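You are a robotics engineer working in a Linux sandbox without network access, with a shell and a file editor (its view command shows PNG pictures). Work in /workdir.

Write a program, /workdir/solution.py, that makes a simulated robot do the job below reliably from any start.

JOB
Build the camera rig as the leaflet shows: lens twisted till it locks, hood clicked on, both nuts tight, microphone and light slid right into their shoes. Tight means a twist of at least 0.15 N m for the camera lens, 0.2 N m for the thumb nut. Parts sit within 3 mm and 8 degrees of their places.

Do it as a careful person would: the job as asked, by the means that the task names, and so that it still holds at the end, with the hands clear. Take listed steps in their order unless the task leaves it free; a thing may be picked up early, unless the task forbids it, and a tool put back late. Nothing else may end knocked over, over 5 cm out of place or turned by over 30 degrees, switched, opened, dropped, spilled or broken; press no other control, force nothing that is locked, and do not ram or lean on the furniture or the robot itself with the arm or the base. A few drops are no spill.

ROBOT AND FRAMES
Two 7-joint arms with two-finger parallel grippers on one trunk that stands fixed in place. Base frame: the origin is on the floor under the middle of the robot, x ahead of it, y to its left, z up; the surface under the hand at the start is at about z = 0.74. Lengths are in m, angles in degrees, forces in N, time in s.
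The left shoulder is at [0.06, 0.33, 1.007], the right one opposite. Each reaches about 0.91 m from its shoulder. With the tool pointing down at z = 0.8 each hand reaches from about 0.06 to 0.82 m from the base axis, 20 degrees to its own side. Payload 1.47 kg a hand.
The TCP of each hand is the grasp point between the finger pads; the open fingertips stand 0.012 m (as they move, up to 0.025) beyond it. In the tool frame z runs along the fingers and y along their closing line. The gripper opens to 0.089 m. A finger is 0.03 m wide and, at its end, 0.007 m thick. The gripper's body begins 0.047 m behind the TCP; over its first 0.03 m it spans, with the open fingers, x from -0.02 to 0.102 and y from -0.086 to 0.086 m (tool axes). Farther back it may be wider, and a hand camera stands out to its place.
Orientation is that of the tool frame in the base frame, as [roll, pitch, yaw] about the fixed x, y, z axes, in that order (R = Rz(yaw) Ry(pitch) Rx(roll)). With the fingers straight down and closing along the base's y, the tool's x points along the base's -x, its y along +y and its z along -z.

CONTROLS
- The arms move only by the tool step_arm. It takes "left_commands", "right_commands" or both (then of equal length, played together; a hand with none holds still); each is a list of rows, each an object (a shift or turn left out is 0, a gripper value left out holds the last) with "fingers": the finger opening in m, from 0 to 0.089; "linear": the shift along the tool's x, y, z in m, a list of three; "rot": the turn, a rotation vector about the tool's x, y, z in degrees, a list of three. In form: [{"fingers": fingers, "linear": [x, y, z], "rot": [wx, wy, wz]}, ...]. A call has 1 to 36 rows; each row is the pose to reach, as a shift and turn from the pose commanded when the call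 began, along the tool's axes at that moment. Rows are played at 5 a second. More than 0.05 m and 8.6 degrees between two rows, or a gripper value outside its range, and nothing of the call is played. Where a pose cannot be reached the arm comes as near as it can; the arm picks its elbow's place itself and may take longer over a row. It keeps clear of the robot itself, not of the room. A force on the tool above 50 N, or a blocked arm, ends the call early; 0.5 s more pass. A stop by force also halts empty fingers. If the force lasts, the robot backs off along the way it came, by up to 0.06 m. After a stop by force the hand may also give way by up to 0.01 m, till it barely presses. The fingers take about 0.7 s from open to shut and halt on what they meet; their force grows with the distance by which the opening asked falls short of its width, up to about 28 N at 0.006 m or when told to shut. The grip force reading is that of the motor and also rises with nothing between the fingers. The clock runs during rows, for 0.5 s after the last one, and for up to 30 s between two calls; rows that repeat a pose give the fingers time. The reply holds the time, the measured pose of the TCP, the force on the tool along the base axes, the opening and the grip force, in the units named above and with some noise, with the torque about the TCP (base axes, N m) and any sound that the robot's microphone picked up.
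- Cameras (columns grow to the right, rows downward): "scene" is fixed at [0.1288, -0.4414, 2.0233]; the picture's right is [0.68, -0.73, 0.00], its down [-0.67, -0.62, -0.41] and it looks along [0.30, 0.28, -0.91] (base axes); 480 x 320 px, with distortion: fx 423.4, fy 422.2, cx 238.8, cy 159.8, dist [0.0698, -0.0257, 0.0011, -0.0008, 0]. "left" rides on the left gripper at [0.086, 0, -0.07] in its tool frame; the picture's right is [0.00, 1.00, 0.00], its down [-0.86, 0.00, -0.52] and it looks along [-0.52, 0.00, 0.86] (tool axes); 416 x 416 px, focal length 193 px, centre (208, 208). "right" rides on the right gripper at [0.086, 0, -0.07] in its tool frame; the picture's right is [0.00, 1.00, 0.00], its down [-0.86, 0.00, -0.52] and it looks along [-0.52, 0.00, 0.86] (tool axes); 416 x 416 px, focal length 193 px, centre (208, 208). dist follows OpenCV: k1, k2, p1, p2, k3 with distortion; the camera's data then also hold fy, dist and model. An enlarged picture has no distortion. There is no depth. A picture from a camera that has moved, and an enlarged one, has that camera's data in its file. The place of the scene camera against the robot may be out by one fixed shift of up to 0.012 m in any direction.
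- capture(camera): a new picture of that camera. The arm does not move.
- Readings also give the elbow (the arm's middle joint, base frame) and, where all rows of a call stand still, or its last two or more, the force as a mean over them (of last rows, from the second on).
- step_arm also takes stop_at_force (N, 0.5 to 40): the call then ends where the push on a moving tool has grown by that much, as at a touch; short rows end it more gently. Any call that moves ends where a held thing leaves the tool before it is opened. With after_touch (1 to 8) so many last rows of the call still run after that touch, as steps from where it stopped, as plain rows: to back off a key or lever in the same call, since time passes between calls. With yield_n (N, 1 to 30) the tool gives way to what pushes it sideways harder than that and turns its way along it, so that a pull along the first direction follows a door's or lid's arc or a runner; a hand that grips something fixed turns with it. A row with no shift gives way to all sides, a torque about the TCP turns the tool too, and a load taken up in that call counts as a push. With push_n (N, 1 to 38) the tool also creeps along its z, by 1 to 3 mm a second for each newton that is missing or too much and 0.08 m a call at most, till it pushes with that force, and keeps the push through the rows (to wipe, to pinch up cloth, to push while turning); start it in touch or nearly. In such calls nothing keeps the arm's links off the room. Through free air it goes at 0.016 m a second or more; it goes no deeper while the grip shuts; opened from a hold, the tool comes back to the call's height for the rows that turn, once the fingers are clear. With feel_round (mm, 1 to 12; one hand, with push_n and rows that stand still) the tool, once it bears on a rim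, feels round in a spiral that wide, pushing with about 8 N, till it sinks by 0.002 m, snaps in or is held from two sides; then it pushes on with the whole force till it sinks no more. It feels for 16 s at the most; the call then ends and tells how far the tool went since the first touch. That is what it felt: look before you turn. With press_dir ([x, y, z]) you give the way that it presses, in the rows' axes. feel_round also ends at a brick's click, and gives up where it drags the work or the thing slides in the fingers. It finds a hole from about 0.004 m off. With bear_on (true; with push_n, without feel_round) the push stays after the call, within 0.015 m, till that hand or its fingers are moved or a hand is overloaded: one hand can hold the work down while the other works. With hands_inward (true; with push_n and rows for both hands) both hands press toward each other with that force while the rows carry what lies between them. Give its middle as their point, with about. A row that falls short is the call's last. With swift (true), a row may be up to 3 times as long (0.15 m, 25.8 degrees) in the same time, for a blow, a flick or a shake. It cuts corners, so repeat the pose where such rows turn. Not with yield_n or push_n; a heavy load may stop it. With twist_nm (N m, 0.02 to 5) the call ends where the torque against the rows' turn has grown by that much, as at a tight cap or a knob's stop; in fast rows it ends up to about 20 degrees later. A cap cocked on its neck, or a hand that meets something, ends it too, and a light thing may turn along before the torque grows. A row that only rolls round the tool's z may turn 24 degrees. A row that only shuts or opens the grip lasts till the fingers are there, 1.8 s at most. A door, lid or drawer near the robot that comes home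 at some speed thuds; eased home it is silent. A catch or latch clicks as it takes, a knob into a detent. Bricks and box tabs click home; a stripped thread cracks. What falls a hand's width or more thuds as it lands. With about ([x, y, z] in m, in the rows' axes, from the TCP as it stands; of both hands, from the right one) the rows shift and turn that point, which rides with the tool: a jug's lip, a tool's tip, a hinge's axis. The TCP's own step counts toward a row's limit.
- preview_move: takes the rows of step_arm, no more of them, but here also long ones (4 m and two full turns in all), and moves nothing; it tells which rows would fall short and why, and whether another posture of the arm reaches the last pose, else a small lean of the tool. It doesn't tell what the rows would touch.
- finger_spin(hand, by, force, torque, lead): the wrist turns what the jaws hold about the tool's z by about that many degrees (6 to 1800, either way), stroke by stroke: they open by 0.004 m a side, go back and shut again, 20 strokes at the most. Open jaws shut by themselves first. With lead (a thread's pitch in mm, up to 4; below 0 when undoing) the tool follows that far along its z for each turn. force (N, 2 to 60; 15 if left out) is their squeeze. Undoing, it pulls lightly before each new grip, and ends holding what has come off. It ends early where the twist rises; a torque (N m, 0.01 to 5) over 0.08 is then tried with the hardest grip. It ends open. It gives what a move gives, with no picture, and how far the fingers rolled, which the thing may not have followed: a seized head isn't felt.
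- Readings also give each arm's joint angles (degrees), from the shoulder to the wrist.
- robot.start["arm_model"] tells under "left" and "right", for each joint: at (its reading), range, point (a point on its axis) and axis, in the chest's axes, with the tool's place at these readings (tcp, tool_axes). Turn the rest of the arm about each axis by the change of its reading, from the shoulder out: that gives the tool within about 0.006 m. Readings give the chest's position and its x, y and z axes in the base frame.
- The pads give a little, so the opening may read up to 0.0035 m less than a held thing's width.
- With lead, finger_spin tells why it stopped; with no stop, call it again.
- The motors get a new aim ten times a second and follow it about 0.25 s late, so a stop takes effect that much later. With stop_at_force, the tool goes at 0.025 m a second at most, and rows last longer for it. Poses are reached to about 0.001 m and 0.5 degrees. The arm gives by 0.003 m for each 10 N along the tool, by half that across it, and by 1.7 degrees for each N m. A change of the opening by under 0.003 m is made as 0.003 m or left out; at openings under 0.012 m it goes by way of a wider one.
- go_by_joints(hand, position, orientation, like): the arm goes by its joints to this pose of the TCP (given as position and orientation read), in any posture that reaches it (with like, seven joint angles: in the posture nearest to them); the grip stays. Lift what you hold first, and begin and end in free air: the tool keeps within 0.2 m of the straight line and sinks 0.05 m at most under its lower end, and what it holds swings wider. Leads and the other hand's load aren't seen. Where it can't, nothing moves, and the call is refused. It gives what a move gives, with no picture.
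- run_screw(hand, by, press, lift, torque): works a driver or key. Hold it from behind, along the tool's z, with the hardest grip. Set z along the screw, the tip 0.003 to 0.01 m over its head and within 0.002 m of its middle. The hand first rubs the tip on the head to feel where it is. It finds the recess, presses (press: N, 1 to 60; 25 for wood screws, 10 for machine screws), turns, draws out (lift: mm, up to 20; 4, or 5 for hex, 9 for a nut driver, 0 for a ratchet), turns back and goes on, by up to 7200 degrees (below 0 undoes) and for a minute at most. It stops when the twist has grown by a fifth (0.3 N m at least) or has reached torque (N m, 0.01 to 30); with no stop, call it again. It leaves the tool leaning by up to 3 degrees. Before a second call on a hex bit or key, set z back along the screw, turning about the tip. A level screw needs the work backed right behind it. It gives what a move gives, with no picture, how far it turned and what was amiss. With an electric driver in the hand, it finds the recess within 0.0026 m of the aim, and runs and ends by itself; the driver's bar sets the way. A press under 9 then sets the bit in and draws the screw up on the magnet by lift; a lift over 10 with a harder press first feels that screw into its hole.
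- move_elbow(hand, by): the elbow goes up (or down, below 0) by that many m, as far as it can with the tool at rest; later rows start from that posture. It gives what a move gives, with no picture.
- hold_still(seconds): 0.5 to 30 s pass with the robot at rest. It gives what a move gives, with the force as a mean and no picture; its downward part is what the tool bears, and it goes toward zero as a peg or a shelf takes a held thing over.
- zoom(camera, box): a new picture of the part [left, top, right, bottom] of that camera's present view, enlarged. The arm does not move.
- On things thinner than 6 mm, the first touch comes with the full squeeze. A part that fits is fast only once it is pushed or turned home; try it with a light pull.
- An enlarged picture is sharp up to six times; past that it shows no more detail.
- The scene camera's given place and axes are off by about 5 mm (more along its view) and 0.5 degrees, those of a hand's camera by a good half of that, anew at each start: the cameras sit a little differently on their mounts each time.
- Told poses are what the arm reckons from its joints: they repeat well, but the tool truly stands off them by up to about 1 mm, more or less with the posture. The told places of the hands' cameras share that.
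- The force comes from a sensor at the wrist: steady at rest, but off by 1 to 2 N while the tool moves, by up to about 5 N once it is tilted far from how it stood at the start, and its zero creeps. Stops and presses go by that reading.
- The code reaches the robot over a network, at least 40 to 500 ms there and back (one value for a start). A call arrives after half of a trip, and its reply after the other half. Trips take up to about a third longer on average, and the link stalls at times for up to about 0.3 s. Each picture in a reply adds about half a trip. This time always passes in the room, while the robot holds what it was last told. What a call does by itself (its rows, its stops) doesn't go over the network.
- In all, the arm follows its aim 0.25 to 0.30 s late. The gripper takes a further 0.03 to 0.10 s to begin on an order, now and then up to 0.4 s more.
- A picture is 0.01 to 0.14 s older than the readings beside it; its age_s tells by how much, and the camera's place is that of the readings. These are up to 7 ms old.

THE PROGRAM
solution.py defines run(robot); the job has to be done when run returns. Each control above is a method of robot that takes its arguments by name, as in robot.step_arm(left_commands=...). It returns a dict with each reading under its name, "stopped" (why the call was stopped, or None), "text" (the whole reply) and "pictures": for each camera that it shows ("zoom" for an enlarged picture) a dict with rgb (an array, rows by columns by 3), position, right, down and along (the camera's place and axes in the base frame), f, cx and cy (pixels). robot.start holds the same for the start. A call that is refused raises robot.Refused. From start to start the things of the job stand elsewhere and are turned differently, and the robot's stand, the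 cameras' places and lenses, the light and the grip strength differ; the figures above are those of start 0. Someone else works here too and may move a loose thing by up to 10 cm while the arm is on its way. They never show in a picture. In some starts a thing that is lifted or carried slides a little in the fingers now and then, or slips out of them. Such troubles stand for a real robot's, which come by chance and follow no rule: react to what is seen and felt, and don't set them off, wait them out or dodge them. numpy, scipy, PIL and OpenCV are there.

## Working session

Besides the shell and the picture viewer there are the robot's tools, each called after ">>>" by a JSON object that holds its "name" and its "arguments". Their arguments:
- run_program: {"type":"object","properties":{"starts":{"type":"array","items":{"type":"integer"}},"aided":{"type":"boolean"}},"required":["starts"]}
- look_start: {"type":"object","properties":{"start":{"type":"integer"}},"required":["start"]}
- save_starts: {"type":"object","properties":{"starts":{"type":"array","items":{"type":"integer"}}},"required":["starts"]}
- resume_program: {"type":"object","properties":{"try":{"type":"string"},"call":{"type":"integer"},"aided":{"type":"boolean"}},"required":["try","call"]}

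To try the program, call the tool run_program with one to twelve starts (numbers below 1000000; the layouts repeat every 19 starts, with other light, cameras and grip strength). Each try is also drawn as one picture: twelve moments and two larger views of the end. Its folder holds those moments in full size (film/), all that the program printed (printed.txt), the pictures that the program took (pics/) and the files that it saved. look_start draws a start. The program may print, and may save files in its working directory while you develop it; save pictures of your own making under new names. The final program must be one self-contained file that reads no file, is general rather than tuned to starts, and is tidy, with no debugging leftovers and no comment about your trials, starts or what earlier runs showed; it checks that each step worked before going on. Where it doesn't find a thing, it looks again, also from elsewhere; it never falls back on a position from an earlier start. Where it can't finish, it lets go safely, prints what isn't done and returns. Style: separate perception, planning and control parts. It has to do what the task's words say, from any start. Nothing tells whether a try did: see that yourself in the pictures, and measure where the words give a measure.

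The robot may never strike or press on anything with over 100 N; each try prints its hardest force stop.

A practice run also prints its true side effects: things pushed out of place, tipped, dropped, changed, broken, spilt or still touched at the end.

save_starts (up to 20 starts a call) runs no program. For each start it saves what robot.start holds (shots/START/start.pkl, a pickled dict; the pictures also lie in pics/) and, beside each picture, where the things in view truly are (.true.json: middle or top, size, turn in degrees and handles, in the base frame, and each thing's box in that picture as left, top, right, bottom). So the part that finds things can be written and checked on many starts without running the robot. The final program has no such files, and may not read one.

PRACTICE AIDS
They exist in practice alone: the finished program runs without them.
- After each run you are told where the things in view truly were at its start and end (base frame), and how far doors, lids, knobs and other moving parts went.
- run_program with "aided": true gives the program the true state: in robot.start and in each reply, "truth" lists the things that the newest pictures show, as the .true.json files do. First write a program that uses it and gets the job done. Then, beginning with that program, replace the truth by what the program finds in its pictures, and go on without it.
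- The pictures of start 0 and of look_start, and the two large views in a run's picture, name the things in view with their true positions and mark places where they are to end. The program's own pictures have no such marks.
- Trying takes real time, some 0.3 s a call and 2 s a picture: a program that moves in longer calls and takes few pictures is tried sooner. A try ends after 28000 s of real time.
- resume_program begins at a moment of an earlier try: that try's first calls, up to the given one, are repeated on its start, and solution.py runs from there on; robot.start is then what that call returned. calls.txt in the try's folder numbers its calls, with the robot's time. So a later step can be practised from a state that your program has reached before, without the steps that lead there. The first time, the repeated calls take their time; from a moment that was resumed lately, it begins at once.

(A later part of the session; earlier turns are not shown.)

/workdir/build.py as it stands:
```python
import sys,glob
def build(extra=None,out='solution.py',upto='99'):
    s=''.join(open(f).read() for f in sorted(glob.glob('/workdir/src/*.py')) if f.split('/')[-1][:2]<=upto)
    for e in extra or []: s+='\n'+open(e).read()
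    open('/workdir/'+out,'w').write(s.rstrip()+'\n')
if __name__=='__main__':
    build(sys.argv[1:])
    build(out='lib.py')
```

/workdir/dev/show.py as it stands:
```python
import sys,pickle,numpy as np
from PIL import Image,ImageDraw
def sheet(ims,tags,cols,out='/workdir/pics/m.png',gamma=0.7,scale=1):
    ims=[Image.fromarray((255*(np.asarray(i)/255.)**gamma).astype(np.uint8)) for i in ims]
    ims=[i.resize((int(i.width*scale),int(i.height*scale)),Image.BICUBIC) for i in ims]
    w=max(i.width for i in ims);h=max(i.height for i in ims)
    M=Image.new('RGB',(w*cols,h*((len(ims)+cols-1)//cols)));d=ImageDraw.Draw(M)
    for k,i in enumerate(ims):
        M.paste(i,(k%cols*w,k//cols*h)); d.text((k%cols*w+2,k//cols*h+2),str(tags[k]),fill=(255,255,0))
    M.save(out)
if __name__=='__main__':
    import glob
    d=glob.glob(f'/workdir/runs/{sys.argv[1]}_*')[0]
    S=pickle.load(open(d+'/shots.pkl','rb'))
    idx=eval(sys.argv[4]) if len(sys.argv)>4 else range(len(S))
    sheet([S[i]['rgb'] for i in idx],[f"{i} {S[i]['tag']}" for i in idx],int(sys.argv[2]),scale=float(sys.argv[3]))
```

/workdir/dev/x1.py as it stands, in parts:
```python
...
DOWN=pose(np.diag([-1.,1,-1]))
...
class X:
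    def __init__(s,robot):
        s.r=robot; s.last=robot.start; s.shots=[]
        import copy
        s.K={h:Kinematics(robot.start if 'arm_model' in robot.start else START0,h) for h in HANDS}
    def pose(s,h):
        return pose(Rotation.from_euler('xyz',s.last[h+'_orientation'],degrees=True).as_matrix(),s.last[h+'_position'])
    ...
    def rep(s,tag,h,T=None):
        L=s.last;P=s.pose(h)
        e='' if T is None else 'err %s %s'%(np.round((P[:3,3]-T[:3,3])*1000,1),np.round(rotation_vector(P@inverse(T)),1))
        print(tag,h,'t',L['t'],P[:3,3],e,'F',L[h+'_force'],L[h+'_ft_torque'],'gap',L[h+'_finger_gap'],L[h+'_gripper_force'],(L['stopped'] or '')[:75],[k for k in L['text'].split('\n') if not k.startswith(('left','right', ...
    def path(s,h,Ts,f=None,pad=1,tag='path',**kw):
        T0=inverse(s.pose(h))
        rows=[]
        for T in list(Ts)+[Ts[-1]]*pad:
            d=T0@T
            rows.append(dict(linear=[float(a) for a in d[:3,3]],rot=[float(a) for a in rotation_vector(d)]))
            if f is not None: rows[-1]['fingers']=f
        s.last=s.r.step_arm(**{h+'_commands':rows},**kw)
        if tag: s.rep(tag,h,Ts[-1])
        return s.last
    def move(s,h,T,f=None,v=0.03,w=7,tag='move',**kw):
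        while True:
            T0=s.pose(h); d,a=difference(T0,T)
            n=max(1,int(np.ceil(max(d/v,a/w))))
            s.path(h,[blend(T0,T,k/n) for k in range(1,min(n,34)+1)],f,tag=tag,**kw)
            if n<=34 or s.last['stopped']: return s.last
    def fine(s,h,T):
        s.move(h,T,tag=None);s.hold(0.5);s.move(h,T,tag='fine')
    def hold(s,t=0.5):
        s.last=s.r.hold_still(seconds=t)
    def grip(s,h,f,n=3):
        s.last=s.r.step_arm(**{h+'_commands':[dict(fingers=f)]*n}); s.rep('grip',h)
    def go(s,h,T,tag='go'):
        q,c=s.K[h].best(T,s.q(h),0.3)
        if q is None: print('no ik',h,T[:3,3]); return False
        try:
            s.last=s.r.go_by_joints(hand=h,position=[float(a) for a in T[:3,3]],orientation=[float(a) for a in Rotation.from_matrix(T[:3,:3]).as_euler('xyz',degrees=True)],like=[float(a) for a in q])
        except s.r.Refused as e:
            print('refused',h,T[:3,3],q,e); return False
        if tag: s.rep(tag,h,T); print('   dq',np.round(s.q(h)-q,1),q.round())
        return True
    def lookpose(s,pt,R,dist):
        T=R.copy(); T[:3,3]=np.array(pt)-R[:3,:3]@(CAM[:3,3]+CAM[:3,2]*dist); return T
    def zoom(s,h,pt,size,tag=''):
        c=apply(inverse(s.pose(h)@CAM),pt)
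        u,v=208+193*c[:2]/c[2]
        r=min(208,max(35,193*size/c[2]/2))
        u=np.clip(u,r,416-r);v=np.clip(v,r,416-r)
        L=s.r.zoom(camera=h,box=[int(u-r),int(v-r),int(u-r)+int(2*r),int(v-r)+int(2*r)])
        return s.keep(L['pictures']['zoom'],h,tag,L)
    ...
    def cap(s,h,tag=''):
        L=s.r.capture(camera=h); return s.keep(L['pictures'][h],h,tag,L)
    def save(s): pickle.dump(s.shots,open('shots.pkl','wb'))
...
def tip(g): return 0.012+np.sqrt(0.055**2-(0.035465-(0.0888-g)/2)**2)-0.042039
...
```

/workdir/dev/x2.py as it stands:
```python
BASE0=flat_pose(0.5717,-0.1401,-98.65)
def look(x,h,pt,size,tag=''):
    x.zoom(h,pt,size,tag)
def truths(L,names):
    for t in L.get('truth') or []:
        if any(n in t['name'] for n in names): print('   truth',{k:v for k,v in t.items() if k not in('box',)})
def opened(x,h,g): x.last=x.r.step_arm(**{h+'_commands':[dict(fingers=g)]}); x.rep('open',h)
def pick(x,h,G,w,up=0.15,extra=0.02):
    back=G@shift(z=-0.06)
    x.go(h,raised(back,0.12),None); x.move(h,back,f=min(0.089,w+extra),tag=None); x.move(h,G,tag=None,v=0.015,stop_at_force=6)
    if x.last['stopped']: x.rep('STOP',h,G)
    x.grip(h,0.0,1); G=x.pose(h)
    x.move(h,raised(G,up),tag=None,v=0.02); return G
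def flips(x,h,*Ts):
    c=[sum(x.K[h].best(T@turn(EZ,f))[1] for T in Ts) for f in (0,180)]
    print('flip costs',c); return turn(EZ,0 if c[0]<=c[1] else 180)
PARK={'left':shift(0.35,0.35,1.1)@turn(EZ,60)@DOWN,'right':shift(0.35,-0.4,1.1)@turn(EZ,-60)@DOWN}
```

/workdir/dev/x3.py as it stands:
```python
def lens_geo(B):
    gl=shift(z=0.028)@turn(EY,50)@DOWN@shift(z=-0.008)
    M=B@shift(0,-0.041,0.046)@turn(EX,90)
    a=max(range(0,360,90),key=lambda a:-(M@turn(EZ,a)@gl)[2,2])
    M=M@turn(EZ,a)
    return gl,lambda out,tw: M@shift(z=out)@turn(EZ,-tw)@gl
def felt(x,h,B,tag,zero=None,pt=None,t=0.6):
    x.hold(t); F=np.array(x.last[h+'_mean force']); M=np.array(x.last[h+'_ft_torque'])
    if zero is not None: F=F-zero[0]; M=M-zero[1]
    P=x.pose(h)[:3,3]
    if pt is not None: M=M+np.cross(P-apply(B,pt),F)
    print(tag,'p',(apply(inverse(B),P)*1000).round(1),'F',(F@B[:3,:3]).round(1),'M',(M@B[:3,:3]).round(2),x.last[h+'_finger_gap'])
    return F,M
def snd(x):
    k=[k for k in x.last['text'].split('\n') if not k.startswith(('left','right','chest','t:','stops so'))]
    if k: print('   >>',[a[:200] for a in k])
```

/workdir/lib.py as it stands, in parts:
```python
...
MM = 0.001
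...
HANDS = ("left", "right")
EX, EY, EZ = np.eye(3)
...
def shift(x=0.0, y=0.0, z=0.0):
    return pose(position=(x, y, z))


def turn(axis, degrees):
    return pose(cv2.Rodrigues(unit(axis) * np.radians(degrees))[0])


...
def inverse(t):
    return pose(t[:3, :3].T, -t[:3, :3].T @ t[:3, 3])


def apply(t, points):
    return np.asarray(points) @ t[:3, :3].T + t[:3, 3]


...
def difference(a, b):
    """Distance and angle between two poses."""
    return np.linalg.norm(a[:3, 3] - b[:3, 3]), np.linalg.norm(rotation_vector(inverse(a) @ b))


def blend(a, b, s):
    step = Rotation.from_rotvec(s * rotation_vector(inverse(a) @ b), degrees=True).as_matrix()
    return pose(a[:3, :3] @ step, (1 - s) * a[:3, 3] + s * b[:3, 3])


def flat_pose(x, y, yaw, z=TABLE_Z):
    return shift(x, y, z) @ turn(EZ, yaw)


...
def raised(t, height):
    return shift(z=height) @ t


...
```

>>> {"name": "resume_program", "arguments": {"try": "012_start0", "call": 70, "aided": true}}

```text
start 0: the program ran to its end; ended at 171 s after 33 calls; force stops 0; side effects: rig lens is still touched; picture: runs/015_start0/film.png
truly, at the start (base frame, m): rig base middle [0.572, -0.14, 0.793], turned -99.0 degrees; video camera middle [0.4, -0.078, 0.765], turned -86.0 degrees; battery pack middle [0.446, -0.419, 0.765], turned 166.0 degrees; top bar middle [0.732, -0.218, 0.762], turned -79.0 degrees; wooden grip middle [0.694, 0.041, 0.777], turned -29.0 degrees; wooden grip middle [0.355, 0.119, 0.777], turned -145.0 degrees; shotgun microphone middle [0.431, 0.054, 0.758], turned -16.0 degrees; video light middle [0.49, -0.338, 0.77], turned -176.0 degrees; amber filter middle [0.605, -0.397, 0.774], turned -74.0 degrees; camera lens middle [0.429, -0.186, 0.764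], turned -81.0 degrees; lens hood middle [0.396, -0.28, 0.751], turned -34.0 degrees; thumb nut middle [0.58, 0.087, 0.747], turned -43.0 degrees; thumb nut middle [0.497, 0.06, 0.747], turned 124.0 degrees; large sail middle [0.455, -0.508, 0.784], turned -90.0 degrees; filter block middle [0.604, -0.397, 0.749], turned -74.0 degrees; large sail middle [0.455, -0.563, 0.784], turned -90.0 degrees
truly, at the end (base frame, m): rig base middle [0.572, -0.14, 0.793], turned -99.0 degrees; video camera middle [0.552, -0.136, 0.787], turned -99.0 degrees; battery pack middle [0.605, -0.144, 0.778], turned -99.0 degrees; top bar middle [0.732, -0.218, 0.762], turned -79.0 degrees; wooden grip middle [0.694, 0.041, 0.777], turned -29.0 degrees; wooden grip middle [0.355, 0.119, 0.777], turned -145.0 degrees; shotgun microphone middle [0.431, 0.054, 0.758], turned -16.0 degrees; video light middle [0.49, -0.338, 0.77], turned -176.0 degrees; amber filter middle [0.605, -0.397, 0.774], turned -74.0 degrees; camera lens middle [0.509, -0.13, 0.786], turned 80.0 degrees; lens hood middle [0.396, -0.28, 0.751], turned -34.0 degrees; thumb nut middle [0.58, 0.087, 0.747], turned -43.0 degrees; thumb nut middle [0.497, 0.06, 0.747], turned 124.0 degrees; bar rest middle [0.732, -0.218, 0.747], turned -79.0 degrees; filter block middle [0.604, -0.397, 0.749], turned -74.0 degrees; large sail middle [0.455, -0.508, 0.784], turned -90.0 degrees
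zero p [ -2.  -84.3  52. ] F [ 0.1 -0.1 -1.1] M [-0.    0.01  0.01] 0.0536
in 5 p [ -2.  -79.   51.8] F [ 0.2 -0.4 -0.1] M [0.06 0.01 0.03] 0.0536
in 4 p [ -1.8 -77.7  52. ] F [-0.2 -0.8 -0.1] M [ 0.1  -0.03 -0.  ] 0.0536
in 3 p [ -2.1 -78.   51.2] F [-0.  -0.7 -0.2] M [ 0.09 -0.05 -0.02] 0.0536
in 2 p [ -2.  -74.9  51.8] F [ 1.1 -1.4 -0.6] M [ 0.02 -0.06 -0.07] 0.0536
in 1 p [ -2.  -75.1  51.8] F [ 1.6  0.3 -0.7] M [ 0.03 -0.07 -0.12] 0.0536
in 0 p [ -2.1 -75.3  51.9] F [ 2.7 -2.2  1. ] M [ 0.09 -0.02 -0.05] 0.0536
in -1 p [ -2.1 -74.5  52.1] F [ 2.4 -4.9  2.4] M [ 0.2  -0.02 -0.25] 0.0536
tw -10 p [ -1.2 -74.6  52.3] F [ 2.4 -5.6  1.9] M [ 0.14 -0.03 -0.33] 0.0536
tw 0 p [ -0.1 -74.4  52.3] F [ 3.6 -8.4  3.8] M [ 0.13  0.02 -0.34] 0.0536
tw 10 p [  1.2 -74.1  52.1] F [ 2.6 -9.5  6.5] M [ 0.05 -0.04 -0.47] 0.0536
tw 20 p [  2.3 -73.7  51.8] F [  2.9 -10.5   4.8] M [ 0.06  0.01 -0.2 ] 0.0536
out 1 p [  2.3 -73.7  51.8] F [ 4.5 -8.   4.4] M [-0.07  0.02 -0.12] 0.0536
out 3 p [  2.1 -74.2  51.5] F [ 3.3 -3.2  2.3] M [-0.1  -0.03 -0.04] 0.0536
```

```bash
cd /workdir; python3 dev/show.py 015 4 1.0
```

```text
(no output)
```

View /workdir/pics/m.png

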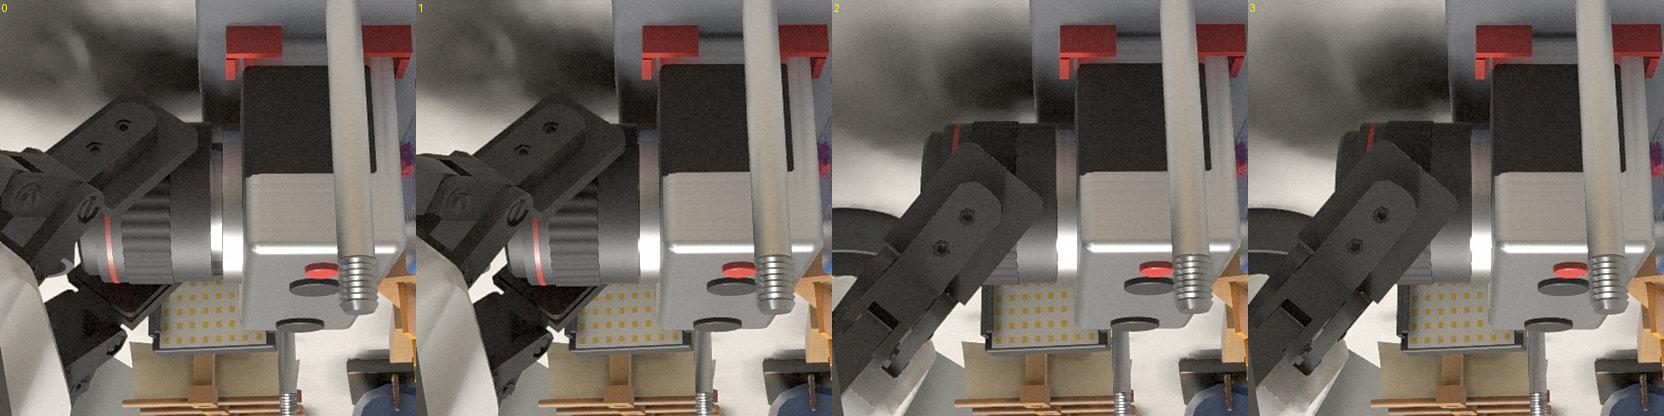

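```bash
cd /workdir; python3 - <<'E'
s=open('dev/x1.py').read()
s=s.replace("        import copy\n","        s.aim={h:s.pose(h) for h in HANDS}\n")
s=s.replace("T0=inverse(s.pose(h))","T0=inverse(s.aim[h])")
s=s.replace("""        if tag: s.rep(tag,h,Ts[-1])
""","""        st=s.last['stopped']
        if not st and 'push_n' not in kw and 'yield_n' not in kw: s.aim[h]=Ts[-1]
        elif st and "row's line" in st:
            P=s.pose(h);W=[s.aim[h]]+list(Ts)
            C=[blend(a,b,u) for a,b in zip(W,W[1:]) for u in np.linspace(0,1,21)]
            s.aim[h]=min(C,key=lambda c:np.hypot(difference(c,P)[0],difference(c,P)[1]*0.001))
        else: s.aim[h]=s.pose(h)
        if tag: s.rep(tag,h,Ts[-1])
""")
s=s.replace("T0=s.pose(h); d,a","T0=s.aim[h]; d,a")
s=s.replace("s.move(h,T,tag=None);s.hold(0.5);s.move(h,T,tag='fine')","s.move(h,T,tag=None);s.hold(0.5);s.rep('fine',h,T)")
s=s.replace("        if tag: s.rep(tag,h,T); print","        s.aim[h]=T\n        if tag: s.rep(tag,h,T); print")
open('dev/x1.py','w').write(s)
E
cat > dev/e6.py <<'E'
def run(robot):
    x=X(robot);B=BASE0
    gl,at=lens_geo(B); pt=[0,-0.07,0.046]
    x.move('left',shift(0.02,0.08,0.1)@x.pose('left'),tag=None)
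    x.go('left',x.lookpose(apply(B,[0,-0.045,0.046]),B@turn(EZ,0)@turn(EY,-40)@DOWN,0.30),None)
    z=felt(x,'right',B,'zero')
    for o in (5,4,3,2,1,0,-1):
        x.move('right',at(o*MM,-20),tag=None); snd(x); felt(x,'right',B,'in %d'%o,z,pt)
    for k in range(8):
        for t in (0,20):
            x.move('right',at(-1*MM,t),tag=None,w=3,twist_nm=0.25); snd(x); F,M=felt(x,'right',B,'%d tw %d'%(k,t),z,pt)
            if x.last['stopped'] or abs((M@B[:3,:3])[1])>0.2: x.zoom('left',apply(B,[0,-0.05,0.046]),0.14); x.save(); return
        x.move('right',at(2*MM,20),tag=None); felt(x,'right',B,'pull',z,pt)
        x.zoom('left',apply(B,[0,-0.05,0.046]),0.14)
        x.move('right',at(-1*MM,20),tag=None)
        x.last=robot.step_arm(right_commands=[dict(fingers=0.064)]); snd(x)
        x.move('right',at(0,-20),tag=None); snd(x)
        x.last=robot.step_arm(right_commands=[dict(fingers=0.0)]); felt(x,'right',B,'regrip',z,pt)
    x.save()
E
python3 build.py dev/start0.py dev/x1.py dev/x2.py dev/x3.py dev/e6.py
```

```text
(no output)
```

>>> {"name": "resume_program", "arguments": {"try": "012_start0", "call": 70, "aided": true}}

```text
start 0: the program ran to its end; ended at 191 s after 44 calls; force stops 0; side effects: rig lens is still touched; picture: runs/016_start0/film.png
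truly, at the start (base frame, m): rig base middle [0.572, -0.14, 0.793], turned -99.0 degrees; video camera middle [0.4, -0.078, 0.765], turned -86.0 degrees; battery pack middle [0.446, -0.419, 0.765], turned 166.0 degrees; top bar middle [0.732, -0.218, 0.762], turned -79.0 degrees; wooden grip middle [0.694, 0.041, 0.777], turned -29.0 degrees; wooden grip middle [0.355, 0.119, 0.777], turned -145.0 degrees; shotgun microphone middle [0.431, 0.054, 0.758], turned -16.0 degrees; video light middle [0.49, -0.338, 0.77], turned -176.0 degrees; amber filter middle [0.605, -0.397, 0.774], turned -74.0 degrees; camera lens middle [0.429, -0.186, 0.764], turned -81.0 degrees; lens hood middle [0.396, -0.28, 0.751], turned -34.0 degrees; thumb nut middle [0.58, 0.087, 0.747], turned -43.0 degrees; thumb nut middle [0.497, 0.06, 0.747], turned 124.0 degrees; large sail middle [0.455, -0.508, 0.784], turned -90.0 degrees; filter block middle [0.604, -0.397, 0.749], turned -74.0 degrees; large sail middle [0.455, -0.563, 0.784], turned -90.0 degrees
truly, at the end (base frame, m): rig base middle [0.572, -0.14, 0.793], turned -99.0 degrees; video camera middle [0.552, -0.137, 0.787], turned -99.0 degrees; battery pack middle [0.604, -0.145, 0.778], turned -99.0 degrees; top bar middle [0.732, -0.218, 0.762], turned -79.0 degrees; wooden grip middle [0.694, 0.041, 0.777], turned -29.0 degrees; wooden grip middle [0.355, 0.119, 0.777], turned -145.0 degrees; shotgun microphone middle [0.431, 0.054, 0.758], turned -16.0 degrees; video light middle [0.49, -0.338, 0.77], turned -176.0 degrees; amber filter middle [0.605, -0.397, 0.774], turned -74.0 degrees; camera lens middle [0.508, -0.13, 0.786], turned 81.0 degrees; lens hood middle [0.396, -0.28, 0.751], turned -34.0 degrees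; thumb nut middle [0.58, 0.087, 0.747], turned -43.0 degrees; thumb nut middle [0.497, 0.06, 0.747], turned 124.0 degrees; bar rest middle [0.732, -0.218, 0.747], turned -79.0 degrees; filter block middle [0.604, -0.397, 0.749], turned -74.0 degrees; large sail middle [0.455, -0.508, 0.784], turned -90.0 degrees
zero p [ -2.  -84.3  52. ] F [-0.  -0.3 -1.3] M [0.02 0.01 0.01] 0.0536
in 5 p [ -1.9 -79.2  51.6] F [ 0.  -0.4 -0.1] M [ 0.07 -0.02  0.02] 0.0536
in 4 p [ -1.8 -77.8  52.3] F [-0.2 -0.2 -0.2] M [ 0.06 -0.05 -0.03] 0.0536
in 3 p [ -2.1 -76.1  51.7] F [ 0.7 -0.1 -0.3] M [ 0.07 -0.05 -0.03] 0.0536
in 2 p [ -2.1 -76.1  51.7] F [ 0.8 -0.1 -0.3] M [ 0.07 -0.05 -0.03] 0.0536
in 1 p [ -1.9 -74.9  51.8] F [ 0.7 -0.7  1.2] M [ 0.01 -0.03 -0.06] 0.0536
in 0 p [ -1.9 -74.8  51.8] F [ 1.  -3.2  2. ] M [ 0.07 -0.04 -0.11] 0.0536
in -1 p [ -2.  -74.8  51.8] F [ 0.9 -3.1  2. ] M [ 0.11 -0.06 -0.13] 0.0536
0 tw 0 p [ -0.1 -74.7  52.3] F [ 1.  -3.8  1. ] M [ 0.1  -0.01 -0.12] 0.0536
0 tw 20 p [  2.3 -74.3  52. ] F [ 0.2 -3.4  0. ] M [ 0.07 -0.01 -0.09] 0.0536
pull p [  2.2 -75.4  52. ] F [-0.3  1.1 -2.1] M [-0.01 -0.05 -0.06] 0.0536
regrip p [ -2.1 -73.8  52.3] F [ 0.  -0.2  1. ] M [ 0.04 -0.02 -0.01] 0.0541
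1 tw 0 p [ -0.1 -73.8  52.5] F [ 0.6 -3.3  2.2] M [ 0.18 -0.12 -0.05] 0.0541
   >> ['stopped in row 7 (right hand): the torque grew by the amount asked; the commanded pose is now the measured one']
1 tw 20 p [  2.8 -73.6  52.8] F [-0.8 -0.6 -1.1] M [ 0.1  -0.18 -0.02] 0.0541
pull p [  4.3 -73.8  55.5] F [ 3.4 -0.2  6.1] M [ 0.13 -0.68 -0.15] 0.0541
regrip p [ -2.2 -74.3  52. ] F [-0.   0.4  1.1] M [-0.   -0.03 -0.02] 0.0529
   >> ['stopped in row 2 (right hand): the torque grew by the amount asked; the commanded pose is now the measured one']
2 tw 0 p [ -2.2 -74.4  52.1] F [-0.3 -0.2  1.2] M [ 0.05 -0.25  0.02] 0.0529
```

```bash
cd /workdir; head -30 runs/016*/printed.txt; python3 dev/show.py 016 4 1.0
```

```text
zero p [ -2.  -84.3  52. ] F [-0.  -0.3 -1.3] M [0.02 0.01 0.01] 0.0536
in 5 p [ -1.9 -79.2  51.6] F [ 0.  -0.4 -0.1] M [ 0.07 -0.02  0.02] 0.0536
in 4 p [ -1.8 -77.8  52.3] F [-0.2 -0.2 -0.2] M [ 0.06 -0.05 -0.03] 0.0536
in 3 p [ -2.1 -76.1  51.7] F [ 0.7 -0.1 -0.3] M [ 0.07 -0.05 -0.03] 0.0536
in 2 p [ -2.1 -76.1  51.7] F [ 0.8 -0.1 -0.3] M [ 0.07 -0.05 -0.03] 0.0536
in 1 p [ -1.9 -74.9  51.8] F [ 0.7 -0.7  1.2] M [ 0.01 -0.03 -0.06] 0.0536
in 0 p [ -1.9 -74.8  51.8] F [ 1.  -3.2  2. ] M [ 0.07 -0.04 -0.11] 0.0536
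in -1 p [ -2.  -74.8  51.8] F [ 0.9 -3.1  2. ] M [ 0.11 -0.06 -0.13] 0.0536
0 tw 0 p [ -0.1 -74.7  52.3] F [ 1.  -3.8  1. ] M [ 0.1  -0.01 -0.12] 0.0536
0 tw 20 p [  2.3 -74.3  52. ] F [ 0.2 -3.4  0. ] M [ 0.07 -0.01 -0.09] 0.0536
pull p [  2.2 -75.4  52. ] F [-0.3  1.1 -2.1] M [-0.01 -0.05 -0.06] 0.0536
regrip p [ -2.1 -73.8  52.3] F [ 0.  -0.2  1. ] M [ 0.04 -0.02 -0.01] 0.0541
1 tw 0 p [ -0.1 -73.8  52.5] F [ 0.6 -3.3  2.2] M [ 0.18 -0.12 -0.05] 0.0541
   >> ['stopped in row 7 (right hand): the torque grew by the amount asked; the commanded pose is now the measured one']
1 tw 20 p [  2.8 -73.6  52.8] F [-0.8 -0.6 -1.1] M [ 0.1  -0.18 -0.02] 0.0541
pull p [  4.3 -73.8  55.5] F [ 3.4 -0.2  6.1] M [ 0.13 -0.68 -0.15] 0.0541
regrip p [ -2.2 -74.3  52. ] F [-0.   0.4  1.1] M [-0.   -0.03 -0.02] 0.0529
   >> ['stopped in row 2 (right hand): the torque grew by the amount asked; the commanded pose is now the measured one']
2 tw 0 p [ -2.2 -74.4  52.1] F [-0.3 -0.2  1.2] M [ 0.05 -0.25  0.02] 0.0529
```

```bash
cd /workdir; tail -2 runs/016*/calls.txt; cat >> dev/x3.py <<'E'
def hood_geo(B):
    gl=shift(z=0.014)@turn(EY,50)@DOWN@shift(z=0.003-tip(0.056))
    M=B@shift(0,-0.081,0.046)@turn(EX,90)
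    a=max(range(0,360,90),key=lambda a:-(M@turn(EZ,a)@gl)[2,2])
    M=M@turn(EZ,a)
    return gl,lambda out,tw=0: M@shift(z=out)@turn(EZ,-tw)@gl
E
cat > dev/e7.py <<'E'
def run(robot):
    x=X(robot);B=BASE0
    x.hold()
    opened(x,'right',0.07); x.move('right',x.pose('right')@shift(z=-0.06),tag=None); x.move('right',raised(x.pose('right'),0.1),tag=None)
    T=x.aim['left'];out=[]
    for k in range(1,13):
        x.move('left',shift(0.0003*k)@T,tag=None); out.append((x.pose('left')[:3,3]-T[:3,3])*1000)
    print(np.array(out).T.round(1))
    rng=np.random.default_rng(0)
    for mode in (0,1):
        out=[]
        for k in range(10):
            P=shift(*rng.uniform(-0.004,0.004,3))@T
            x.move('left',P,tag=None) if mode==0 else x.go('left',P,None)
            out.append((x.pose('left')[:3,3]-P[:3,3])*1000)
        print(np.array(out).T.round(1))
    x.go('left',PARK['left'],None)
    gl,at=hood_geo(B)
    G=flat_pose(0.3959,-0.2798,0)@turn(EZ,105)@gl
    pick(x,'right',G,0.058)
    x.go('right',raised(at(0.04),0.12),None); x.move('right',at(0.04),tag=None); x.fine('right',at(0.015))
    H=B@shift(-0.045,-0.0175,0.045+tip(0.044))@turn(EY,-25)@DOWN
    if apply(inverse(B)@H,[0.1,0,0])[0]>-0.045: H=H@turn(EZ,180)
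    x.go('left',H@shift(z=-0.14),None); x.move('left',H@shift(z=-0.06),f=0.056,tag=None)
    x.cap('left');x.cap('right')
    x.save()
E
python3 build.py dev/start0.py dev/x1.py dev/x2.py dev/x3.py dev/e7.py
```

```text
113 190.7 s hold_still
114 190.9 s zoom
```

>>> {"name": "resume_program", "arguments": {"try": "016_start0", "call": 113, "aided": true}}

```text
start 0: the program ran to its end; ended at 266 s after 50 calls; force stops 0; side effects: rig hood is still touched; picture: runs/017_start0/film.png
truly, at the start (base frame, m): rig base middle [0.572, -0.14, 0.793], turned -99.0 degrees; video camera middle [0.4, -0.078, 0.765], turned -86.0 degrees; battery pack middle [0.446, -0.419, 0.765], turned 166.0 degrees; top bar middle [0.732, -0.218, 0.762], turned -79.0 degrees; wooden grip middle [0.694, 0.041, 0.777], turned -29.0 degrees; wooden grip middle [0.355, 0.119, 0.777], turned -145.0 degrees; shotgun microphone middle [0.431, 0.054, 0.758], turned -16.0 degrees; video light middle [0.49, -0.338, 0.77], turned -176.0 degrees; amber filter middle [0.605, -0.397, 0.774], turned -74.0 degrees; camera lens middle [0.429, -0.186, 0.764], turned -81.0 degrees; lens hood middle [0.396, -0.28, 0.751], turned -34.0 degrees; thumb nut middle [0.58, 0.087, 0.747], turned -43.0 degrees; thumb nut middle [0.497, 0.06, 0.747], turned 124.0 degrees; large sail middle [0.455, -0.508, 0.784], turned -90.0 degrees; filter block middle [0.604, -0.397, 0.749], turned -74.0 degrees; large sail middle [0.455, -0.563, 0.784], turned -90.0 degrees
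truly, at the end (base frame, m): rig base middle [0.572, -0.14, 0.793], turned -99.0 degrees; video camera middle [0.552, -0.137, 0.787], turned -99.0 degrees; battery pack middle [0.604, -0.145, 0.778], turned -99.0 degrees; top bar middle [0.732, -0.218, 0.762], turned -79.0 degrees; wooden grip middle [0.694, 0.041, 0.777], turned -29.0 degrees; wooden grip middle [0.355, 0.119, 0.777], turned -145.0 degrees; shotgun microphone middle [0.431, 0.054, 0.758], turned -16.0 degrees; video light middle [0.49, -0.338, 0.77], turned -176.0 degrees; amber filter middle [0.605, -0.397, 0.774], turned -74.0 degrees; camera lens middle [0.508, -0.13, 0.786], turned 81.0 degrees; lens hood middle [0.466, -0.124, 0.785], turned -98.0 degrees; thumb nut middle [0.58, 0.087, 0.747], turned -43.0 degrees; thumb nut middle [0.497, 0.06, 0.747], turned 124.0 degrees; bar rest middle [0.732, -0.218, 0.747], turned -79.0 degrees; filter block middle [0.604, -0.397, 0.749], turned -74.0 degrees; rig leaflet middle [0.901, -0.167, 0.873], turned -92.0 degrees
open right t 193.0 [ 0.4988 -0.127   0.7923]  F [-0.3, -0.1, -0.6] [-0.03, -0.1, 0.02] gap 0.0704 0.1  
[[ 0.1  0.   1.4  1.3  1.3  1.4  2.1  2.   3.   2.9  2.9  3.6]
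 [ 0.   0.   0.2  0.1  0.1  0.1 -0.7 -0.6  0.2  0.1  0.1 -0.7]
 [ 0.   0.   0.   0.   0.   0.  -0.1 -0.1  0.1  0.1  0.1  0.1]]
[[ 0.2  0.2  0.3 -0.1  0.1 -0.   0.3 -0.1 -0.2 -0. ]
 [-0.3 -0.3 -0.4 -0.2 -0.3 -1.  -0.4 -0.5 -0.8 -0.5]
 [ 0.1 -0.1  0.3  0.2  0.3  0.7  0.4 -0.2  0.5 -0.3]]
[[ 0.3  0.1  0.   0.  -0.7 -0.4 -0.1 -0.   0.2 -0.1]
 [ 0.8  0.1 -0.1 -0.5 -0.  -0.2 -0.2  0.5  0.1 -0.2]
 [ 0.  -0.6  0.1  0.  -0.5 -0.6 -0.5  0.2 -0.6  0.3]]
grip right t 247.1 [ 0.3919 -0.2658  0.7658]  F [-0.6, -0.3, -0.1] [0.04, -0.07, 0.07] gap 0.0568 27.6  
fine right t 259.3 [ 0.4509 -0.1221  0.7997] err [-0.3 -0.3 -0.5] [ 0.   0.1 -0.1] F [-0.7, 0.2, -0.3] [-0.04, -0.1, 0.0] gap 0.0568 28.0
```

```bash
cd /workdir; python3 dev/show.py 017 4 1.3; tail -1 runs/017*/calls.txt
```

```text
163 266.2 s capture
```

View /workdir/pics/m.png

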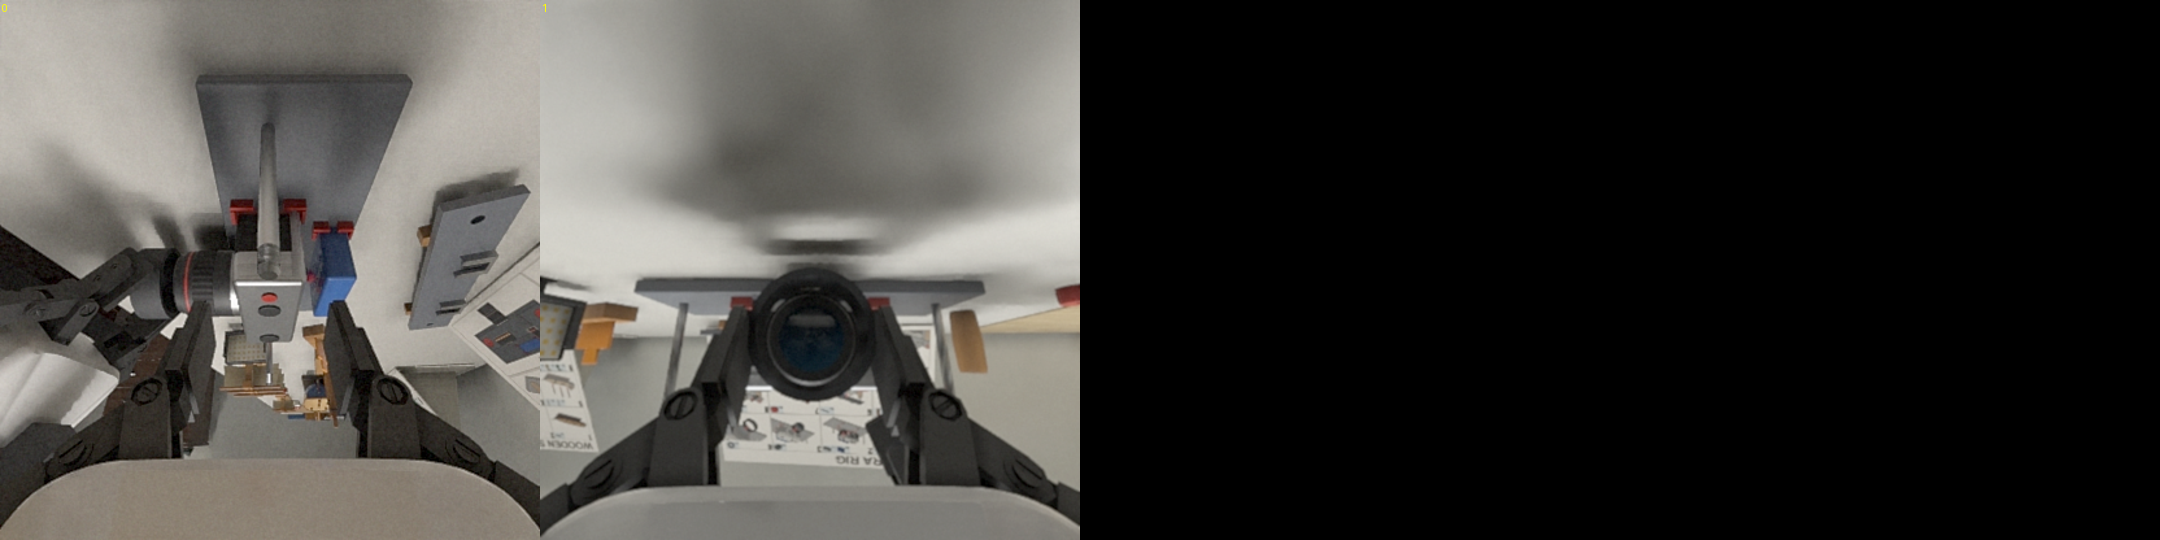

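```bash
cd /workdir; cat > dev/e8.py <<'E'
def run(robot):
    x=X(robot);B=BASE0
    x.hold()
    gl,at=hood_geo(B); pt=[0,-0.09,0.046]
    H=B@shift(-0.045,-0.0175,0.045+tip(0.044))@turn(EY,-25)@DOWN
    if apply(inverse(B)@H,[0.1,0,0])[0]>-0.045: H=H@turn(EZ,180)
    x.move('left',H,v=0.01,stop_at_force=5); zl=felt(x,'left',B,'lzero')
    x.grip('left',0.0,1); felt(x,'left',B,'l',zl)
    z=felt(x,'right',B,'zero')
    for o in (10,8,6.5,5,3.5,2,0.5,-1,-2.5,-4,-5.5,-7):
        x.move('right',at(o*MM),tag=None); snd(x); F,M=felt(x,'right',B,'in %.1f'%o,z,pt); print('      left',(np.array(x.last['left_force'])-zl[0])@B[:3,:3],apply(inverse(B),x.pose('left')[:3,3])*1000,x.last['left_finger_gap'])
        if np.linalg.norm(F)>25: break
    x.zoom('left',apply(B,[0,-0.07,0.046]),0.12)
    for o in (0,2,3.5):
        x.move('right',at(o*MM),tag=None); snd(x); felt(x,'right',B,'out %.1f'%o,z,pt)
    x.zoom('left',apply(B,[0,-0.07,0.046]),0.12)
    x.save()
E
python3 build.py dev/start0.py dev/x1.py dev/x2.py dev/x3.py dev/e8.py
```

```text
(no output)
```

>>> {"name": "resume_program", "arguments": {"try": "017_start0", "call": 163, "aided": true}}

```text
start 0: the program ran to its end; ended at 313 s after 38 calls; force stops 0; side effects: rig camera is still touched; rig hood is still touched; picture: runs/018_start0/film.png
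truly, at the start (base frame, m): rig base middle [0.572, -0.14, 0.793], turned -99.0 degrees; video camera middle [0.4, -0.078, 0.765], turned -86.0 degrees; battery pack middle [0.446, -0.419, 0.765], turned 166.0 degrees; top bar middle [0.732, -0.218, 0.762], turned -79.0 degrees; wooden grip middle [0.694, 0.041, 0.777], turned -29.0 degrees; wooden grip middle [0.355, 0.119, 0.777], turned -145.0 degrees; shotgun microphone middle [0.431, 0.054, 0.758], turned -16.0 degrees; video light middle [0.49, -0.338, 0.77], turned -176.0 degrees; amber filter middle [0.605, -0.397, 0.774], turned -74.0 degrees; camera lens middle [0.429, -0.186, 0.764], turned -81.0 degrees; lens hood middle [0.396, -0.28, 0.751], turned -34.0 degrees; thumb nut middle [0.58, 0.087, 0.747], turned -43.0 degrees; thumb nut middle [0.497, 0.06, 0.747], turned 124.0 degrees; large sail middle [0.455, -0.508, 0.784], turned -90.0 degrees; filter block middle [0.604, -0.397, 0.749], turned -74.0 degrees; large sail middle [0.455, -0.563, 0.784], turned -90.0 degrees
truly, at the end (base frame, m): rig base middle [0.576, -0.141, 0.793], turned -98.0 degrees; video camera middle [0.555, -0.137, 0.787], turned -98.0 degrees; battery pack middle [0.608, -0.145, 0.778], turned -98.0 degrees; top bar middle [0.732, -0.218, 0.762], turned -79.0 degrees; wooden grip middle [0.694, 0.041, 0.777], turned -29.0 degrees; wooden grip middle [0.355, 0.119, 0.777], turned -145.0 degrees; shotgun microphone middle [0.431, 0.054, 0.758], turned -16.0 degrees; video light middle [0.49, -0.338, 0.77], turned -176.0 degrees; amber filter middle [0.605, -0.397, 0.774], turned -74.0 degrees; camera lens middle [0.512, -0.131, 0.786], turned 82.0 degrees; lens hood middle [0.478, -0.126, 0.785], turned -93.0 degrees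; thumb nut middle [0.58, 0.087, 0.747], turned -43.0 degrees; thumb nut middle [0.497, 0.06, 0.747], turned 124.0 degrees; bar rest middle [0.732, -0.218, 0.747], turned -79.0 degrees; filter block middle [0.604, -0.397, 0.749], turned -74.0 degrees; rig leaflet middle [0.901, -0.167, 0.873], turned -92.0 degrees
0.1 stopped in row 8 (left hand): the force on the tool changed by as much as w 
lzero p [-46.4 -16.8  71.1] F [-0.8  0.  -0.4] M [-0.01 -0.04 -0.03] 0.0557
grip left t 273.8 [ 0.5619 -0.0904  0.812 ]  F [-2.0, 3.4, 2.2] [0.0, -0.01, -0.02] gap 0.0439 28.3  
l p [-47.7 -17.2  72. ] F [-2.4 -2.5  2.5] M [0.01 0.06 0.03] 0.0439
zero p [   0.4 -122.1   59.8] F [ 0.1 -0.5 -0.3] M [0.06 0.01 0.02] 0.0568
in 10.0 p [   0.1 -116.5   59.7] F [-0.1 -0.1 -0.1] M [ 0.05 -0.03 -0.03] 0.0568
      left [-2.3376 -2.5202  2.57  ] [-47.6608 -17.1633  72.    ] 0.0439
in 8.0 p [  -0.3 -115.3   59.8] F [-0.2  0.1 -0.2] M [ 0.03 -0.07 -0.06] 0.0568
      left [-2.2537 -2.4063  2.57  ] [-47.6608 -17.1633  72.    ] 0.0439
in 6.5 p [  -0.4 -114.1   59.9] F [-0.3 -0.4 -0.1] M [-0.04 -0.05 -0.07] 0.0568
      left [-2.2537 -2.4063  2.57  ] [-47.6608 -17.1633  72.    ] 0.0439
in 5.0 p [  -0.4 -114.1   59.9] F [-0.2 -3.9  1. ] M [ 0.01 -0.05 -0.12] 0.0568
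      left [-2.2    -2.0947  2.27  ] [-47.6758 -17.0645  72.    ] 0.0439
in 3.5 p [  -0.5 -114.    59.9] F [ 0.4 -6.5  2.1] M [ 0.04 -0.07 -0.18] 0.0568
      left [-1.9485 -1.753   2.27  ] [-47.6758 -17.0645  72.    ] 0.0439
in 2.0 p [  -0.5 -113.7   59.5] F [ 0.9 -8.7  2.4] M [ 0.1  -0.08 -0.22] 0.0568
      left [-1.8797 -1.5402  2.07  ] [-47.6758 -17.0645  72.    ] 0.0439
in 0.5 p [  -0.6 -113.2   59.2] F [  1.1 -10.5   1.7] M [ 0.11 -0.04 -0.25] 0.0568
      left [-1.7873 -0.8181  2.17  ] [-47.6221 -16.7528  72.    ] 0.0439
in -1.0 p [  -0.3 -112.7   58.8] F [  0.5 -11.5   1.8] M [ 0.1  -0.09 -0.3 ] 0.0568
      left [-0.848   1.6512  1.57  ] [-47.5383 -16.6389  72.1   ] 0.0439
in -2.5 p [  -0.2 -112.5   58.4] F [  1.7 -13.7   2.9] M [ 0.12 -0.12 -0.35] 0.0568
      left [-0.5965  1.993   1.47  ] [-47.5533 -16.5401  72.1   ] 0.0439
in -4.0 p [  -0.3 -110.5   57.5] F [  1.4 -13.5   1.7] M [ 0.09 -0.11 -0.37] 0.0568
      left [-0.3041  4.0604  1.07  ] [-47.8176 -15.4676  72.1   ] 0.0439
in -5.5 p [   0.  -109.3   57.1] F [  1.8 -14.1   1.2] M [ 0.11 -0.07 -0.39] 0.0568
      left [-0.4997  5.3457  0.27  ] [-48.1657 -14.5091  72.3   ] 0.0439
in -7.0 p [   0. -108.   57.] F [  1.4 -13.3  -0.6] M [ 0.11 -0.08 -0.4 ] 0.0568
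      left [0.4525 6.4009 0.07  ] [-48.5826 -13.7633  72.    ] 0.0439
out 0.0 p [   1.1 -106.4   59.2] F [ 2.9 -0.1  0.4] M [ 0.02 -0.01 -0.02] 0.0568
out 2.0 p [   0.7 -108.9   58.7] F [ 2.   1.2 -1. ] M [-0.02 -0.06 -0.05] 0.0568
out 3.5 p [   0.9 -109.7   58.9] F [ 2.7  2.  -1.7] M [-0.03  0.    0.01] 0.0568
```

```bash
cd /workdir; head -16 runs/018*/printed.txt; python3 dev/show.py 018 2 1.2; tail -1 runs/018*/calls.txt
```

```text
move left t 270.8 [ 0.5621 -0.0916  0.8107] err [0.9 1.4 2.3] [-0.  -0.1 -0.1] F [0.1, 0.9, -0.2] [-0.04, 0.03, -0.04] gap 0.0557 0.1 stopped in row 8 (left hand): the force on the tool changed by as much as w 
lzero p [-46.4 -16.8  71.1] F [-0.8  0.  -0.4] M [-0.01 -0.04 -0.03] 0.0557
grip left t 273.8 [ 0.5619 -0.0904  0.812 ]  F [-2.0, 3.4, 2.2] [0.0, -0.01, -0.02] gap 0.0439 28.3  
l p [-47.7 -17.2  72. ] F [-2.4 -2.5  2.5] M [0.01 0.06 0.03] 0.0439
zero p [   0.4 -122.1   59.8] F [ 0.1 -0.5 -0.3] M [0.06 0.01 0.02] 0.0568
in 10.0 p [   0.1 -116.5   59.7] F [-0.1 -0.1 -0.1] M [ 0.05 -0.03 -0.03] 0.0568
      left [-2.3376 -2.5202  2.57  ] [-47.6608 -17.1633  72.    ] 0.0439
in 8.0 p [  -0.3 -115.3   59.8] F [-0.2  0.1 -0.2] M [ 0.03 -0.07 -0.06] 0.0568
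      left [-2.2537 -2.4063  2.57  ] [-47.6608 -17.1633  72.    ] 0.0439
in 6.5 p [  -0.4 -114.1   59.9] F [-0.3 -0.4 -0.1] M [-0.04 -0.05 -0.07] 0.0568
      left [-2.2537 -2.4063  2.57  ] [-47.6608 -17.1633  72.    ] 0.0439
in 5.0 p [  -0.4 -114.1   59.9] F [-0.2 -3.9  1. ] M [ 0.01 -0.05 -0.12] 0.0568
      left [-2.2    -2.0947  2.27  ] [-47.6758 -17.0645  72.    ] 0.0439
in 3.5 p [  -0.5 -114.    59.9] F [ 0.4 -6.5  2.1] M [ 0.04 -0.07 -0.18] 0.0568
      left [-1.9485 -1.753   2.27  ] [-47.6758 -17.0645  72.    ] 0.0439
in 2.0 p [  -0.5 -113.7   59.5] F [ 0.9 -8.7  2.4] M [ 0.1  -0.08 -0.22] 0.0568
201 312.5 s zoom
```

View /workdir/pics/m.png

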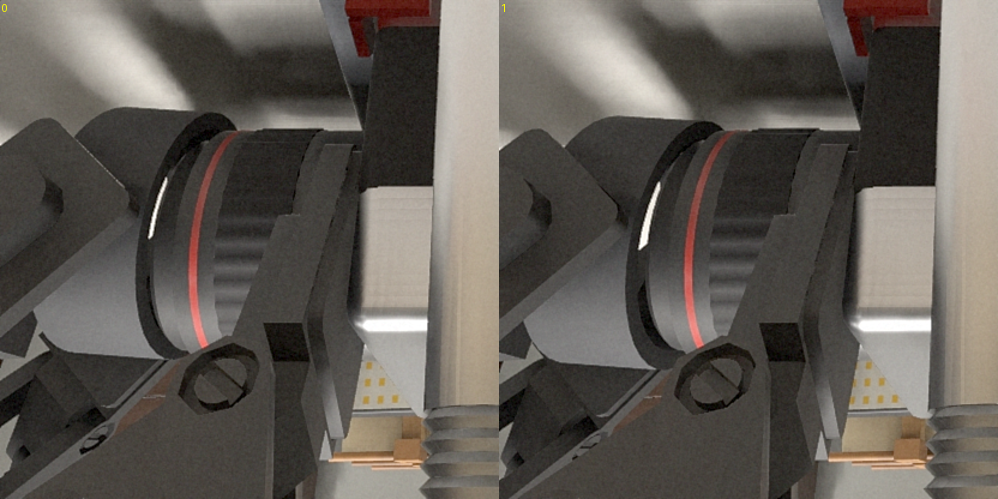

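```bash
cd /workdir; sed -n '164,172p' runs/018*/calls.txt; cat > dev/e8.py <<'E'
def run(robot):
    x=X(robot);B=BASE0
    x.hold()
    gl,at=hood_geo(B); pt=[0,-0.09,0.046]
    z=felt(x,'right',B,'zero')
    x.move('right',at(8*MM),tag=None); felt(x,'right',B,'at',z,pt)
    d=x.aim['right'][:3,:3].T@B[:3,1]
    x.last=robot.step_arm(right_commands=[{}]*5,push_n=20,feel_round=2,press_dir=[float(a) for a in d]); snd(x); print(x.last['t'])
    x.aim['right']=x.pose('right')
    felt(x,'right',B,'after',z,pt);print('      left',np.array(x.last['left_force'])@B[:3,:3],apply(inverse(B),x.pose('left')[:3,3])*1000,x.last['left_finger_gap'])
    x.zoom('left',apply(B,[0,-0.07,0.046]),0.12)
    P=x.pose('right')
    for o in (1.5,3,4.5):
        x.move('right',pose(position=-B[:3,1]*o*MM)@P,tag=None); snd(x); felt(x,'right',B,'out %.1f'%o,z,pt)
    x.zoom('left',apply(B,[0,-0.07,0.046]),0.12)
    x.save()
E
python3 build.py dev/start0.py dev/x1.py dev/x2.py dev/x3.py dev/e8.py
```

```text
164 267.5 s hold_still
165 270.8 s step_arm
166 272.1 s hold_still
167 273.8 s step_arm
168 275.0 s hold_still
169 276.3 s hold_still
170 277.4 s step_arm
171 278.7 s hold_still
172 279.8 s step_arm
```

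>>> {"name": "resume_program", "arguments": {"try": "018_start0", "call": 168, "aided": true}}

```text
start 0: the program ran to its end; ended at 293 s after 14 calls; force stops 0; side effects: rig camera is still touched; rig hood is still touched; picture: runs/019_start0/film.png
truly, at the start (base frame, m): rig base middle [0.572, -0.14, 0.793], turned -99.0 degrees; video camera middle [0.4, -0.078, 0.765], turned -86.0 degrees; battery pack middle [0.446, -0.419, 0.765], turned 166.0 degrees; top bar middle [0.732, -0.218, 0.762], turned -79.0 degrees; wooden grip middle [0.694, 0.041, 0.777], turned -29.0 degrees; wooden grip middle [0.355, 0.119, 0.777], turned -145.0 degrees; shotgun microphone middle [0.431, 0.054, 0.758], turned -16.0 degrees; video light middle [0.49, -0.338, 0.77], turned -176.0 degrees; amber filter middle [0.605, -0.397, 0.774], turned -74.0 degrees; camera lens middle [0.429, -0.186, 0.764], turned -81.0 degrees; lens hood middle [0.396, -0.28, 0.751], turned -34.0 degrees; thumb nut middle [0.58, 0.087, 0.747], turned -43.0 degrees; thumb nut middle [0.497, 0.06, 0.747], turned 124.0 degrees; large sail middle [0.455, -0.508, 0.784], turned -90.0 degrees; filter block middle [0.604, -0.397, 0.749], turned -74.0 degrees; large sail middle [0.455, -0.563, 0.784], turned -90.0 degrees
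truly, at the end (base frame, m): rig base middle [0.578, -0.141, 0.793], turned -98.0 degrees; video camera middle [0.558, -0.137, 0.787], turned -98.0 degrees; battery pack middle [0.61, -0.145, 0.778], turned -98.0 degrees; top bar middle [0.732, -0.218, 0.762], turned -79.0 degrees; wooden grip middle [0.694, 0.041, 0.777], turned -29.0 degrees; wooden grip middle [0.355, 0.119, 0.777], turned -145.0 degrees; shotgun microphone middle [0.431, 0.054, 0.758], turned -16.0 degrees; video light middle [0.49, -0.338, 0.77], turned -176.0 degrees; amber filter middle [0.605, -0.397, 0.774], turned -74.0 degrees; camera lens middle [0.514, -0.131, 0.786], turned 82.0 degrees; lens hood middle [0.486, -0.127, 0.786], turned -98.0 degrees; thumb nut middle [0.58, 0.087, 0.747], turned -43.0 degrees; thumb nut middle [0.497, 0.06, 0.747], turned 124.0 degrees; bar rest middle [0.732, -0.218, 0.747], turned -79.0 degrees; filter block middle [0.604, -0.397, 0.749], turned -74.0 degrees; rig leaflet middle [0.901, -0.167, 0.873], turned -92.0 degrees
zero p [   0.4 -122.1   59.8] F [ 0.1 -0.5 -0.3] M [ 0.06 -0.    0.01] 0.0568
at p [  -0.2 -114.7   60.1] F [-0. -0.  0.] M [ 0.01 -0.01 -0.  ] 0.0568
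   >> ['the right tool went since the first touch: [0.0126, -0.0026, 0.0013]', 'heard: snap', 'stopped in row 5 (right hand): it sank and bears again, or is held from two sides; the commanded pose is now the measured one']
283.9
after p [   1.1 -100.1   60.9] F [ 0.3  0.1 -0.6] M [ 0.01 -0.01  0.03] 0.0568
      left [ 0.4428  1.0789 -0.1   ] [-48.8233 -12.1815  72.1   ] 0.0439
out 1.5 p [   1.2 -100.3   60.9] F [-0.5  3.  -1.5] M [-0.01 -0.    0.1 ] 0.0568
out 3.0 p [   1.2 -100.4   60.8] F [-0.7  7.1 -2.9] M [-0.07  0.01  0.23] 0.0568
out 4.5 p [   1.  -100.9   60.8] F [-0.2  7.5 -2.7] M [-0.08  0.02  0.2 ] 0.0568
```

```bash
cd /workdir; python3 dev/show.py 019 2 1.2; tail -1 runs/019*/calls.txt
```

```text
182 292.7 s zoom
```

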